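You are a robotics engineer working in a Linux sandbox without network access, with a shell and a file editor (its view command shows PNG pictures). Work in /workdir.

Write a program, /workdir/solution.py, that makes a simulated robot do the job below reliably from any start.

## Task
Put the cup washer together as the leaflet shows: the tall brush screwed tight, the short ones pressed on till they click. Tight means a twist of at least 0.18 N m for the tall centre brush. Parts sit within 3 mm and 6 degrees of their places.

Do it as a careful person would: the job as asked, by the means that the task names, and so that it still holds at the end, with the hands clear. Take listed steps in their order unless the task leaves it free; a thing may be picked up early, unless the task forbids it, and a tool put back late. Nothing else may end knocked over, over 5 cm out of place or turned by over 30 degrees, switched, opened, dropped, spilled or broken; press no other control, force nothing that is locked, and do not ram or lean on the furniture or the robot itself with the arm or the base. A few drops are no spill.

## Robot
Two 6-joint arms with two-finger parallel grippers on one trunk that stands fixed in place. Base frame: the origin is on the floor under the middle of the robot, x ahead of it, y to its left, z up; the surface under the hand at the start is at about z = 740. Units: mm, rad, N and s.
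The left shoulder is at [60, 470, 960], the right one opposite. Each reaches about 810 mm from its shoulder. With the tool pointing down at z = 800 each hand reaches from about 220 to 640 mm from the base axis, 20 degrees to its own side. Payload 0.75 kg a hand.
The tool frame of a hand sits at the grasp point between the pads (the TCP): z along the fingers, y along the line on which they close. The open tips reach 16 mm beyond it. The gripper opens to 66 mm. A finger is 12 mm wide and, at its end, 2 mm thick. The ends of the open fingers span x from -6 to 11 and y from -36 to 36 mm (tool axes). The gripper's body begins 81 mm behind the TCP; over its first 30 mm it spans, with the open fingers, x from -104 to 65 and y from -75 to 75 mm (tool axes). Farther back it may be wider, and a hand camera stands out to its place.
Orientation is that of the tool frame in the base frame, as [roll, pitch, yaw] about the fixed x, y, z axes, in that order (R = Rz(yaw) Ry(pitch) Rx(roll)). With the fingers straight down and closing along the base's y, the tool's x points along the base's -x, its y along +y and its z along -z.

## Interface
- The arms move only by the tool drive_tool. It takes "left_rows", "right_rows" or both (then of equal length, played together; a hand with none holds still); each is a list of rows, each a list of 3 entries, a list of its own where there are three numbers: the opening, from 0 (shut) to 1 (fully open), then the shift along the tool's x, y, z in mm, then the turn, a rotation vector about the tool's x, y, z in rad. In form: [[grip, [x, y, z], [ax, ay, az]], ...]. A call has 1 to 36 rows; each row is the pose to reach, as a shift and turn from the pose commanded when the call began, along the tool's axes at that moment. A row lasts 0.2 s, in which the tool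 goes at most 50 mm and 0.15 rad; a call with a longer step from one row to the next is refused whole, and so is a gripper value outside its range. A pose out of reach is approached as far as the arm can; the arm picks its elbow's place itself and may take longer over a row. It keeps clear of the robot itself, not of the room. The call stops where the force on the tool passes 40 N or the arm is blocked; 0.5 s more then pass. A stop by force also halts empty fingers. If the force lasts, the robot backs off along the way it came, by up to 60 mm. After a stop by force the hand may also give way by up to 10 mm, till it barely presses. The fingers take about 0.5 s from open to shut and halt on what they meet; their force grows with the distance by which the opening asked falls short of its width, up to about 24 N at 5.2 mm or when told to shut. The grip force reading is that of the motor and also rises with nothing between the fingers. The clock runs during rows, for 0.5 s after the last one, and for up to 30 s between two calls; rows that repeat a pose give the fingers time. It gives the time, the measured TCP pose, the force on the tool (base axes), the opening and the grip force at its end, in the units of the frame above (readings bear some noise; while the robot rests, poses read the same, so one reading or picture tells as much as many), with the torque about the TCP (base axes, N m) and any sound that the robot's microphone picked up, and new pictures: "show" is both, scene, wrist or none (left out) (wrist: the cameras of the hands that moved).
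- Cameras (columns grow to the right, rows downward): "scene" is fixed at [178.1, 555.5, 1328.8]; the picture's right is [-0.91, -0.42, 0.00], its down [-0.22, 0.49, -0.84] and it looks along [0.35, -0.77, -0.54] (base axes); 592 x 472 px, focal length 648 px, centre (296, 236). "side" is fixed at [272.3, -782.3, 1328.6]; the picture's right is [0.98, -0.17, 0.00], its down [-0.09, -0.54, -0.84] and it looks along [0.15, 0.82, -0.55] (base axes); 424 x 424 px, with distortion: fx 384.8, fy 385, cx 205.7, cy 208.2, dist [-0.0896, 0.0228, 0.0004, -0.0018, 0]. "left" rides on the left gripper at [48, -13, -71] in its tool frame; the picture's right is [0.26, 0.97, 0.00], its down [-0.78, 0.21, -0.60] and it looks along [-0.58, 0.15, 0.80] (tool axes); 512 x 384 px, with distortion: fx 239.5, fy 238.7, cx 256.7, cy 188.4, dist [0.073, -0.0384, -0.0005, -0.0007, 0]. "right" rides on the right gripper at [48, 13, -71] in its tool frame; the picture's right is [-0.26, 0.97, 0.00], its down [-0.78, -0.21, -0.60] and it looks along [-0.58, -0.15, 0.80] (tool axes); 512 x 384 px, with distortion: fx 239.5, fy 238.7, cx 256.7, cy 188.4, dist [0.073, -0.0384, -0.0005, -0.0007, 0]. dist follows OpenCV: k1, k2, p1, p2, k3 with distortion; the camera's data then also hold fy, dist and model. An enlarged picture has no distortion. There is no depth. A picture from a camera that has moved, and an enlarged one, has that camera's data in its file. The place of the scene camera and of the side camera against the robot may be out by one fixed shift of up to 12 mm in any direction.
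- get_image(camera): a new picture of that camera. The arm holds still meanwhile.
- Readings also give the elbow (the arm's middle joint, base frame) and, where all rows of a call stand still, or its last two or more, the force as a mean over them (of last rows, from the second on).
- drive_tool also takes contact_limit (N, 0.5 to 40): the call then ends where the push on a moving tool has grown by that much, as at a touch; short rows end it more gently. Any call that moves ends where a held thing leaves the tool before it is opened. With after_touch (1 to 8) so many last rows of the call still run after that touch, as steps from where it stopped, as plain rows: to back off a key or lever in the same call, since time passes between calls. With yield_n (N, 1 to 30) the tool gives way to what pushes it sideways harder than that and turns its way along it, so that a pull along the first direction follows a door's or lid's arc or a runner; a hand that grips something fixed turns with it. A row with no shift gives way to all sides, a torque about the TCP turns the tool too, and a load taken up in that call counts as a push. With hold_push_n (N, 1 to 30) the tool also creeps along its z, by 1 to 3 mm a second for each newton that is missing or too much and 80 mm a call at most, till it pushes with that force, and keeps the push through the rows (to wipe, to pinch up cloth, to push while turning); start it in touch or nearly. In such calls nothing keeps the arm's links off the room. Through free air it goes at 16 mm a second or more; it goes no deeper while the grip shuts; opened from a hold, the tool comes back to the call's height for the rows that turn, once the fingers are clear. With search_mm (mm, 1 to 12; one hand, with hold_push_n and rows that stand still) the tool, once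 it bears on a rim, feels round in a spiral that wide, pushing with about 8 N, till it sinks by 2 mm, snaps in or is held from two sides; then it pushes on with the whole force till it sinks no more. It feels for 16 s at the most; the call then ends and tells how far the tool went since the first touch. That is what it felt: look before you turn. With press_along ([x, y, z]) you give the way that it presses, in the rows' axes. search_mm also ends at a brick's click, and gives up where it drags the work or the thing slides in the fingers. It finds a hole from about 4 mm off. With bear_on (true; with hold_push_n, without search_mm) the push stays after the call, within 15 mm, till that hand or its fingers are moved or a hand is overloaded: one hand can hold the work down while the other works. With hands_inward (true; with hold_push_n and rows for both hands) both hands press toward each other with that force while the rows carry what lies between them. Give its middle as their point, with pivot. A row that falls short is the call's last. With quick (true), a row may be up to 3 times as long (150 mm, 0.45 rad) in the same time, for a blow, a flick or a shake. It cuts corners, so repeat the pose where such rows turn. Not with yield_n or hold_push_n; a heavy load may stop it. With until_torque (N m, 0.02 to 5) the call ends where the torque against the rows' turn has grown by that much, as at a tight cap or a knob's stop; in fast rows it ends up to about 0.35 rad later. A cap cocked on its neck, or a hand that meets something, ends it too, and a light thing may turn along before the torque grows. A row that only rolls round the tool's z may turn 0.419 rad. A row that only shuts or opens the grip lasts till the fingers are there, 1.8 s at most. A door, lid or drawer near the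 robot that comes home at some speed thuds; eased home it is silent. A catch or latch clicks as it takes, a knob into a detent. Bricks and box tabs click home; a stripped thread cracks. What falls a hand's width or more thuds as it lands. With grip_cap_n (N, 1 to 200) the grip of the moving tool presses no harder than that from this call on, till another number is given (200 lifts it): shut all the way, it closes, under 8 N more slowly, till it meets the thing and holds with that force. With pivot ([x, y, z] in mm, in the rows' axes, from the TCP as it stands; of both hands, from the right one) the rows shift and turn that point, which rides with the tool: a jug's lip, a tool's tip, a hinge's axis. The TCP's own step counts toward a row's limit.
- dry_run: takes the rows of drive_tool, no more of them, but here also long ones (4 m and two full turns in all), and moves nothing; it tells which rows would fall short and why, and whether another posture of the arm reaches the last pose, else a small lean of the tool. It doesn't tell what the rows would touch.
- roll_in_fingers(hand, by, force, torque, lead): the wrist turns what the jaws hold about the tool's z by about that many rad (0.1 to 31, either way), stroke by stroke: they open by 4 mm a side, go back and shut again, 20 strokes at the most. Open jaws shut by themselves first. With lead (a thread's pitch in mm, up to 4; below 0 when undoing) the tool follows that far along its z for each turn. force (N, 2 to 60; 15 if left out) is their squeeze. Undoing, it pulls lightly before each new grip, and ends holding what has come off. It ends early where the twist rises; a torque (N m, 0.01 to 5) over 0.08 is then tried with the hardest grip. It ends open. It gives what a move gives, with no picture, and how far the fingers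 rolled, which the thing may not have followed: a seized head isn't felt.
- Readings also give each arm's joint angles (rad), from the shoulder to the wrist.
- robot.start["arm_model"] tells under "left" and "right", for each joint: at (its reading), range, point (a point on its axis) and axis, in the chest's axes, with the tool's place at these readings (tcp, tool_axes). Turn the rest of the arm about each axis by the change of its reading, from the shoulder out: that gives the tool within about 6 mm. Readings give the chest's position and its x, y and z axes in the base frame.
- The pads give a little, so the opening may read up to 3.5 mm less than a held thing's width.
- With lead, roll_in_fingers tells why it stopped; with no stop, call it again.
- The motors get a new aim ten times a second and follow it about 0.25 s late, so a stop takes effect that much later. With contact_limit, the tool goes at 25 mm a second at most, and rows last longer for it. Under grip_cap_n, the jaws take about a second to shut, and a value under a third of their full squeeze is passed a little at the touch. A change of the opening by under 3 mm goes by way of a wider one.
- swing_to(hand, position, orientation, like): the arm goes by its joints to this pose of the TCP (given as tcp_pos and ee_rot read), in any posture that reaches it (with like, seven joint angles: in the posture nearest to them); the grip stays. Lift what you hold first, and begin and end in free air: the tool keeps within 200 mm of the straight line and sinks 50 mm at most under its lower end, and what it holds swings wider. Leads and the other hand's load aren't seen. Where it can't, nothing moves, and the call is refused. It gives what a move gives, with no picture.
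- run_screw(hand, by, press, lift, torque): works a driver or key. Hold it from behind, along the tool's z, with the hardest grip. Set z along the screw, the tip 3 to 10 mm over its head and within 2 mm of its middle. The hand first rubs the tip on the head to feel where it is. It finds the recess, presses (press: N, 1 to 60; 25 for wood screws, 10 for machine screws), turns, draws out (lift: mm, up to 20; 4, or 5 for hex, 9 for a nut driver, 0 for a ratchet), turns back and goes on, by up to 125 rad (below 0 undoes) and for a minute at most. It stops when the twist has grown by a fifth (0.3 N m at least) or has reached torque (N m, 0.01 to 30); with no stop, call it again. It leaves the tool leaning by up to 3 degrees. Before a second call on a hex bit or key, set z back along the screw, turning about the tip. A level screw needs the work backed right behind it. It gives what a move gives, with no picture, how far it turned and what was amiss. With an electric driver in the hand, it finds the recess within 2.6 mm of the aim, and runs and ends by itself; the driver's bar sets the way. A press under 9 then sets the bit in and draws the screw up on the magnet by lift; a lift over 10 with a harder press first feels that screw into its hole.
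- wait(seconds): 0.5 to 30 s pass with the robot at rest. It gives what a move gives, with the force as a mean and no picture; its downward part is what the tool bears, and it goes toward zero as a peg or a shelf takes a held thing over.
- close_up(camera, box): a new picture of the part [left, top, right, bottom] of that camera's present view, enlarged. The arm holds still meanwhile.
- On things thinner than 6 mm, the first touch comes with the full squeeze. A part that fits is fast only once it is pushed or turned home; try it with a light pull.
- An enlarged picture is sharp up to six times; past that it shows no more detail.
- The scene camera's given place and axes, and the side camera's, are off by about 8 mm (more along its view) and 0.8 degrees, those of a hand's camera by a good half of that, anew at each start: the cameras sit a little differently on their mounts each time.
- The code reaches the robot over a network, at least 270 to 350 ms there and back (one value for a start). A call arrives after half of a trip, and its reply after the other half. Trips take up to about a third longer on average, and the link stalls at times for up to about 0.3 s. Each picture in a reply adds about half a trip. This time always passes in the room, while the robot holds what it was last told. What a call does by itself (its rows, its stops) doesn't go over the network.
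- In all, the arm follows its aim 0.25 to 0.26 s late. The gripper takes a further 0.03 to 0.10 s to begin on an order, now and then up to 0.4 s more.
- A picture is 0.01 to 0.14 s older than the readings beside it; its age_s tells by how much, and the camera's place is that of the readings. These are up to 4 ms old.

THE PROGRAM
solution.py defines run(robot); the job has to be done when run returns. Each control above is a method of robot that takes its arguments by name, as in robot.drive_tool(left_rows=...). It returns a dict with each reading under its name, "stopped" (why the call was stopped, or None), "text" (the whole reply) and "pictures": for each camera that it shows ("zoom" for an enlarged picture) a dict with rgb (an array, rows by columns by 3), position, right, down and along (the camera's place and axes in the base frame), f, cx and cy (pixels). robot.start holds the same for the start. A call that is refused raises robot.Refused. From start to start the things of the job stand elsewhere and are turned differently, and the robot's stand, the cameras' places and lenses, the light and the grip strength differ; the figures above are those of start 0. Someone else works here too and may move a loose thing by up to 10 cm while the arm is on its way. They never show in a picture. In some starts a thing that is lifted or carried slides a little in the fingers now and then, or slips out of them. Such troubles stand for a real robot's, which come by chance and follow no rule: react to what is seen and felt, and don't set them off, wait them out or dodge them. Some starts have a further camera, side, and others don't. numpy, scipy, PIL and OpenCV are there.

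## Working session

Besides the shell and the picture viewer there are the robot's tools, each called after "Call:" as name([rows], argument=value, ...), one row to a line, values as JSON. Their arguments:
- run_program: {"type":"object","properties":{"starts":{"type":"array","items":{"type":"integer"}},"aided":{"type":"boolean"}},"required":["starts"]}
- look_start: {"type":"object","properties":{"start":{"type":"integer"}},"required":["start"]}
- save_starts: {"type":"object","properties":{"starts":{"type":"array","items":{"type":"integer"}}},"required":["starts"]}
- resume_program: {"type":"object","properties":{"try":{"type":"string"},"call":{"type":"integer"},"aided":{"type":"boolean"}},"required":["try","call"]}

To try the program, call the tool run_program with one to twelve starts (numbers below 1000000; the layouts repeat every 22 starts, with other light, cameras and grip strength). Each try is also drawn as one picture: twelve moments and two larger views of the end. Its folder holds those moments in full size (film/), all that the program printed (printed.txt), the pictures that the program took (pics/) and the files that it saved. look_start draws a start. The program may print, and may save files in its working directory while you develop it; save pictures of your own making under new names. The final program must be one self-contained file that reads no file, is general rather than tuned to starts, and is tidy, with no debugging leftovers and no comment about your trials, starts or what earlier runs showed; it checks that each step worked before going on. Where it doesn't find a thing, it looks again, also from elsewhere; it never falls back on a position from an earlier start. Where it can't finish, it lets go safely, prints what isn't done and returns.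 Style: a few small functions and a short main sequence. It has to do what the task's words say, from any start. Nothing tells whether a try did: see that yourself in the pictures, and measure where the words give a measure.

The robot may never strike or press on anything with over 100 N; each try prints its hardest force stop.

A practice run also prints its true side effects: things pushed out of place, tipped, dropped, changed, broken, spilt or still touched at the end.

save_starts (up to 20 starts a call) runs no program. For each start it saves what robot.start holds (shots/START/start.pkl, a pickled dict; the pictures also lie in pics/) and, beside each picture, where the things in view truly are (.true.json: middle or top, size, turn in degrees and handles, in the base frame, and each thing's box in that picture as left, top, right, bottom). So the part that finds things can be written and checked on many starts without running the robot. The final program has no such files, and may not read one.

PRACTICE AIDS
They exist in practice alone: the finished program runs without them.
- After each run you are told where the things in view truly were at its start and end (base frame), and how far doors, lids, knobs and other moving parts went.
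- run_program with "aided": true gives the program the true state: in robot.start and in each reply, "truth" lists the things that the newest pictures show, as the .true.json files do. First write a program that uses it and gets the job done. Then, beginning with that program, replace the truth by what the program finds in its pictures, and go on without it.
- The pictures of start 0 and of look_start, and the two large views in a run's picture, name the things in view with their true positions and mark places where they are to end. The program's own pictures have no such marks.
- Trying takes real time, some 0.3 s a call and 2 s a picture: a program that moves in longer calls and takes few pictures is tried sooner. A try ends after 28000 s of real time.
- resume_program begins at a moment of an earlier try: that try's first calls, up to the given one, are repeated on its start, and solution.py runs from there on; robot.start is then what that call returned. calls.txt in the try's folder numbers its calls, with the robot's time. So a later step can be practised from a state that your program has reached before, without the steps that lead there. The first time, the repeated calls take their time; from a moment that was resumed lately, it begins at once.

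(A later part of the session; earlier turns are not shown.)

View /workdir/tmp/ends_038.png

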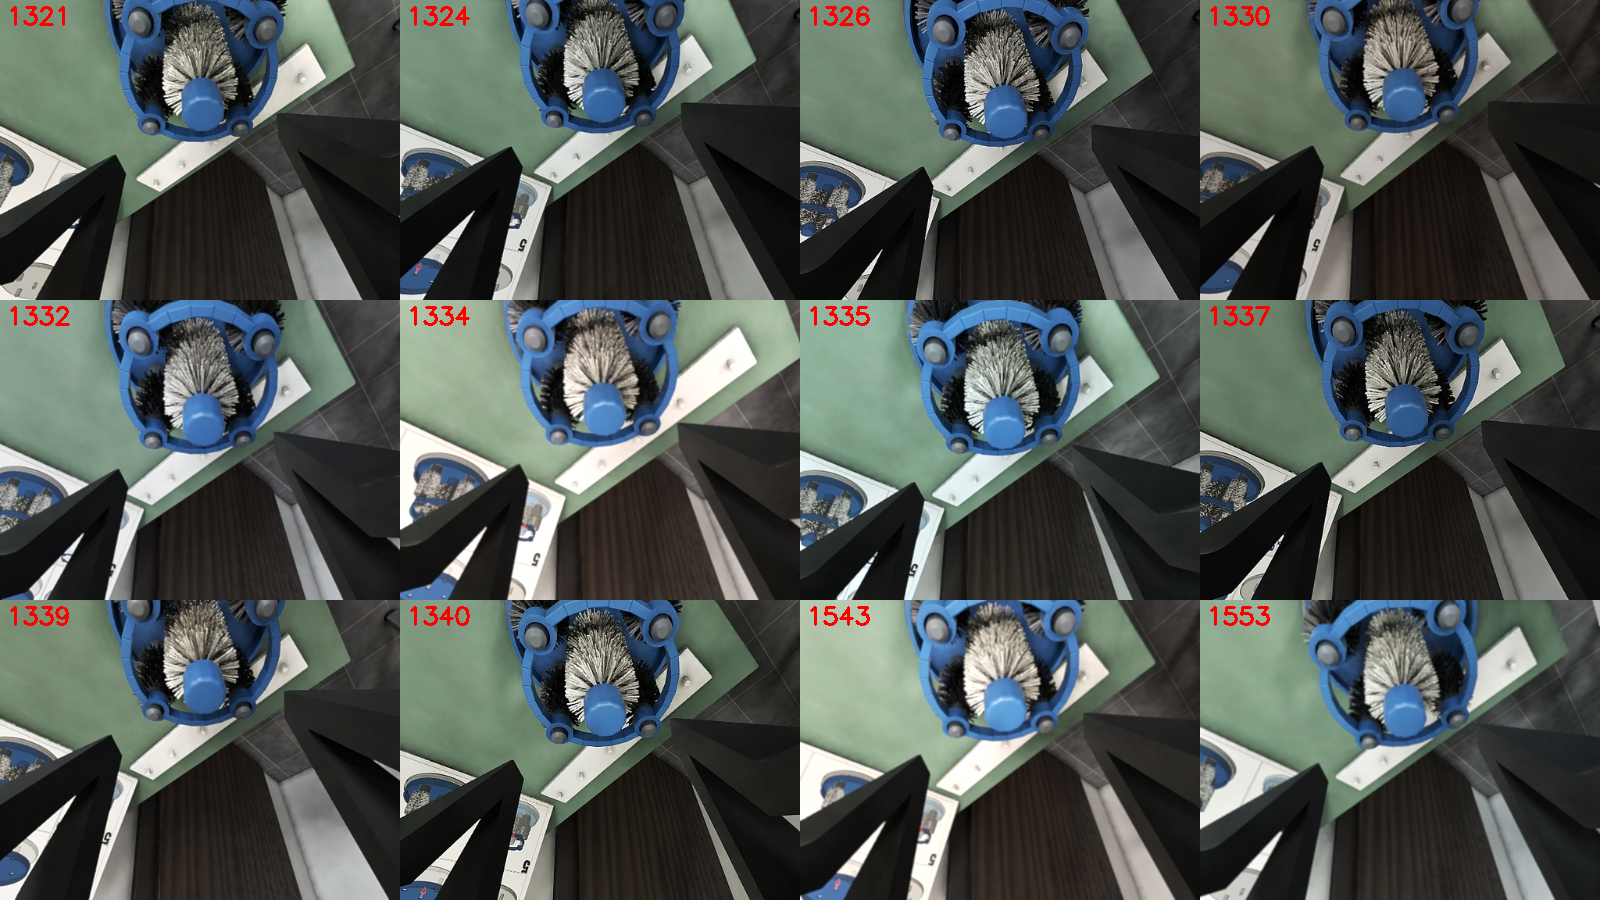

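View /workdir/tmp/slip.png

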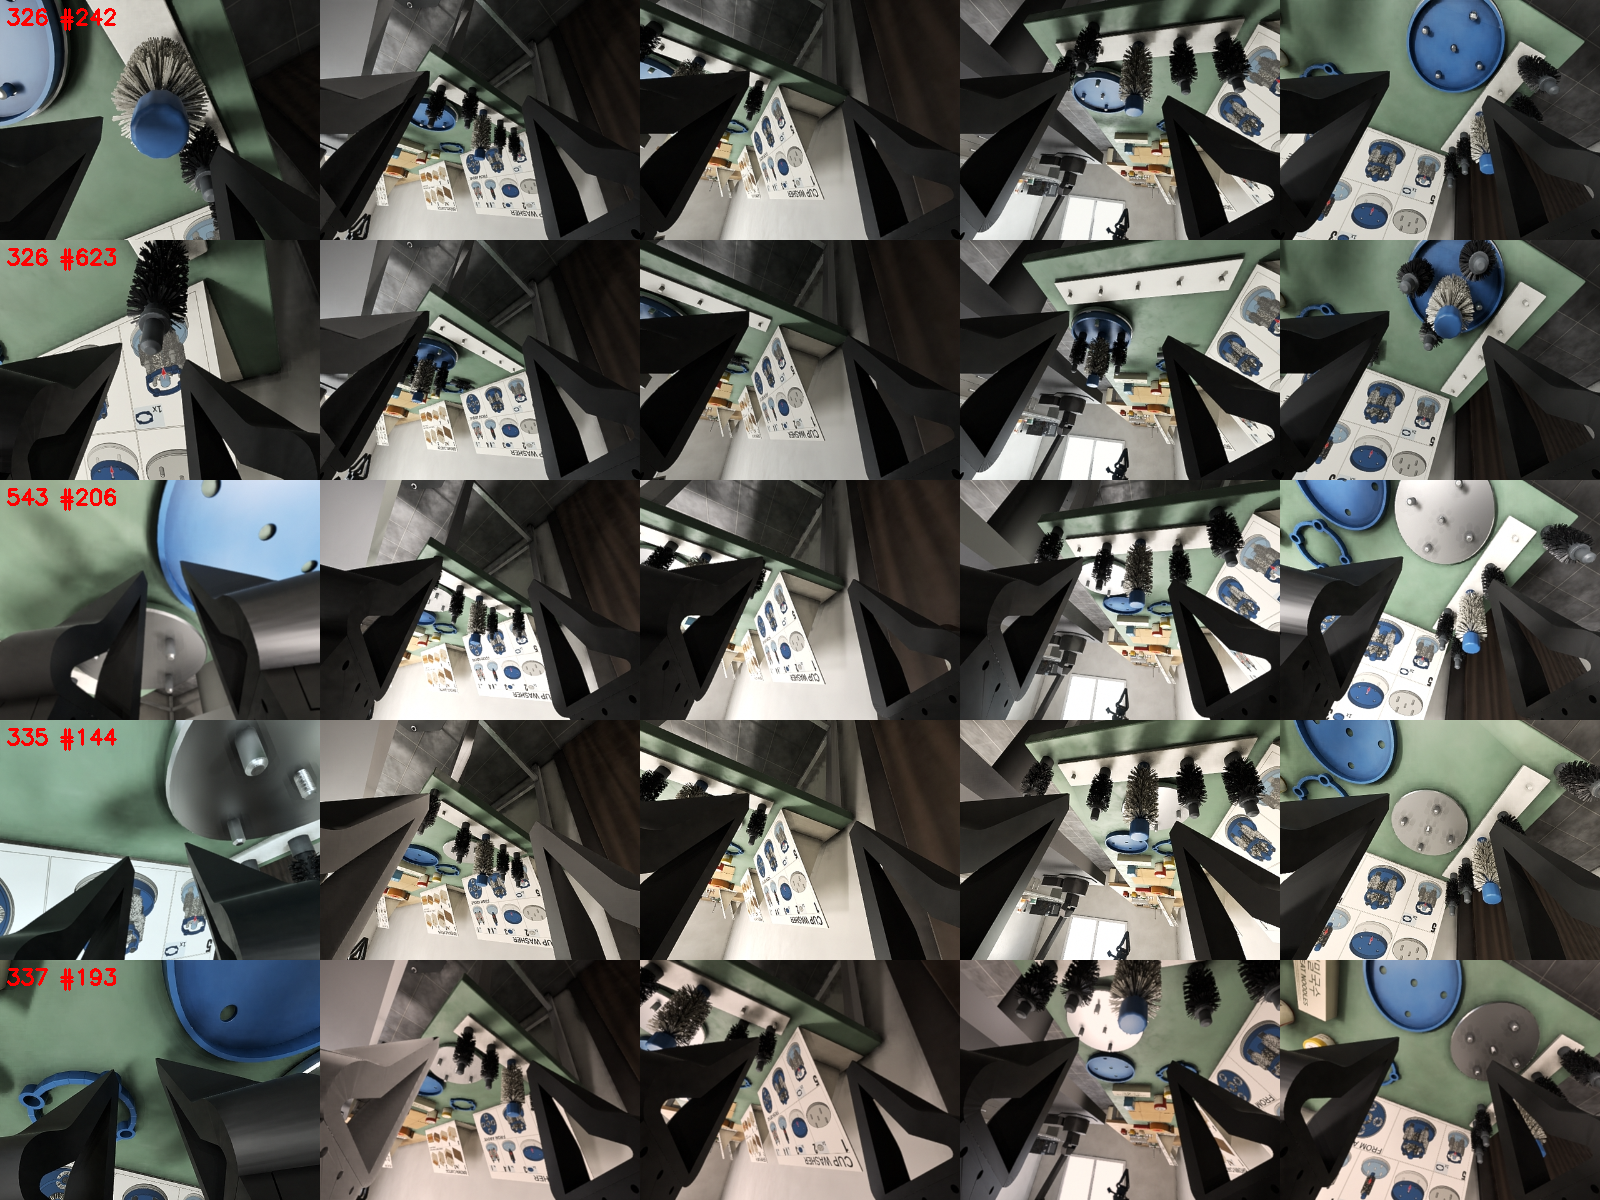

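View /workdir/runs/038_start1326/film.png

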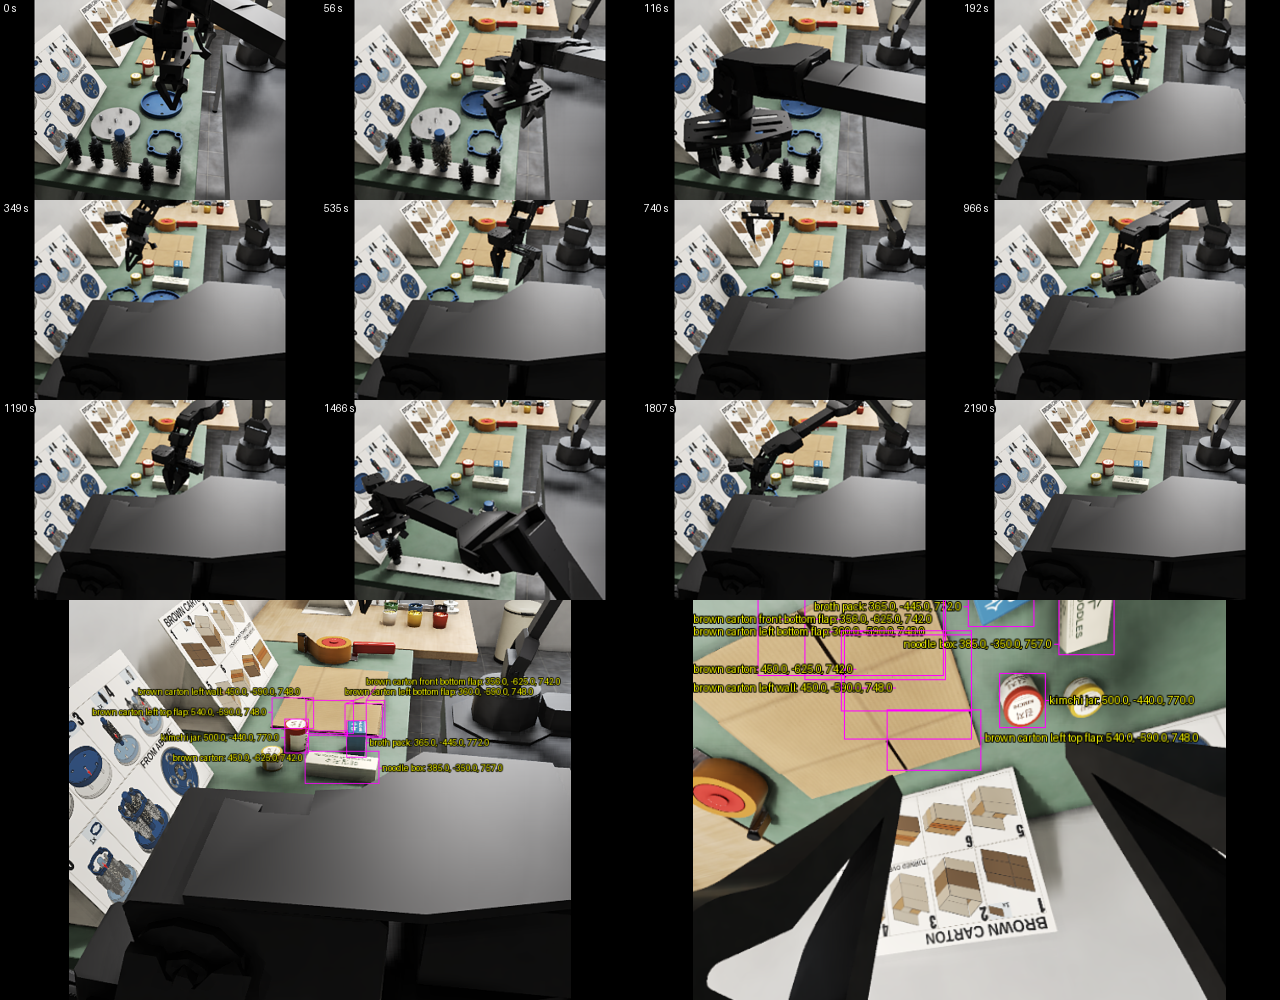

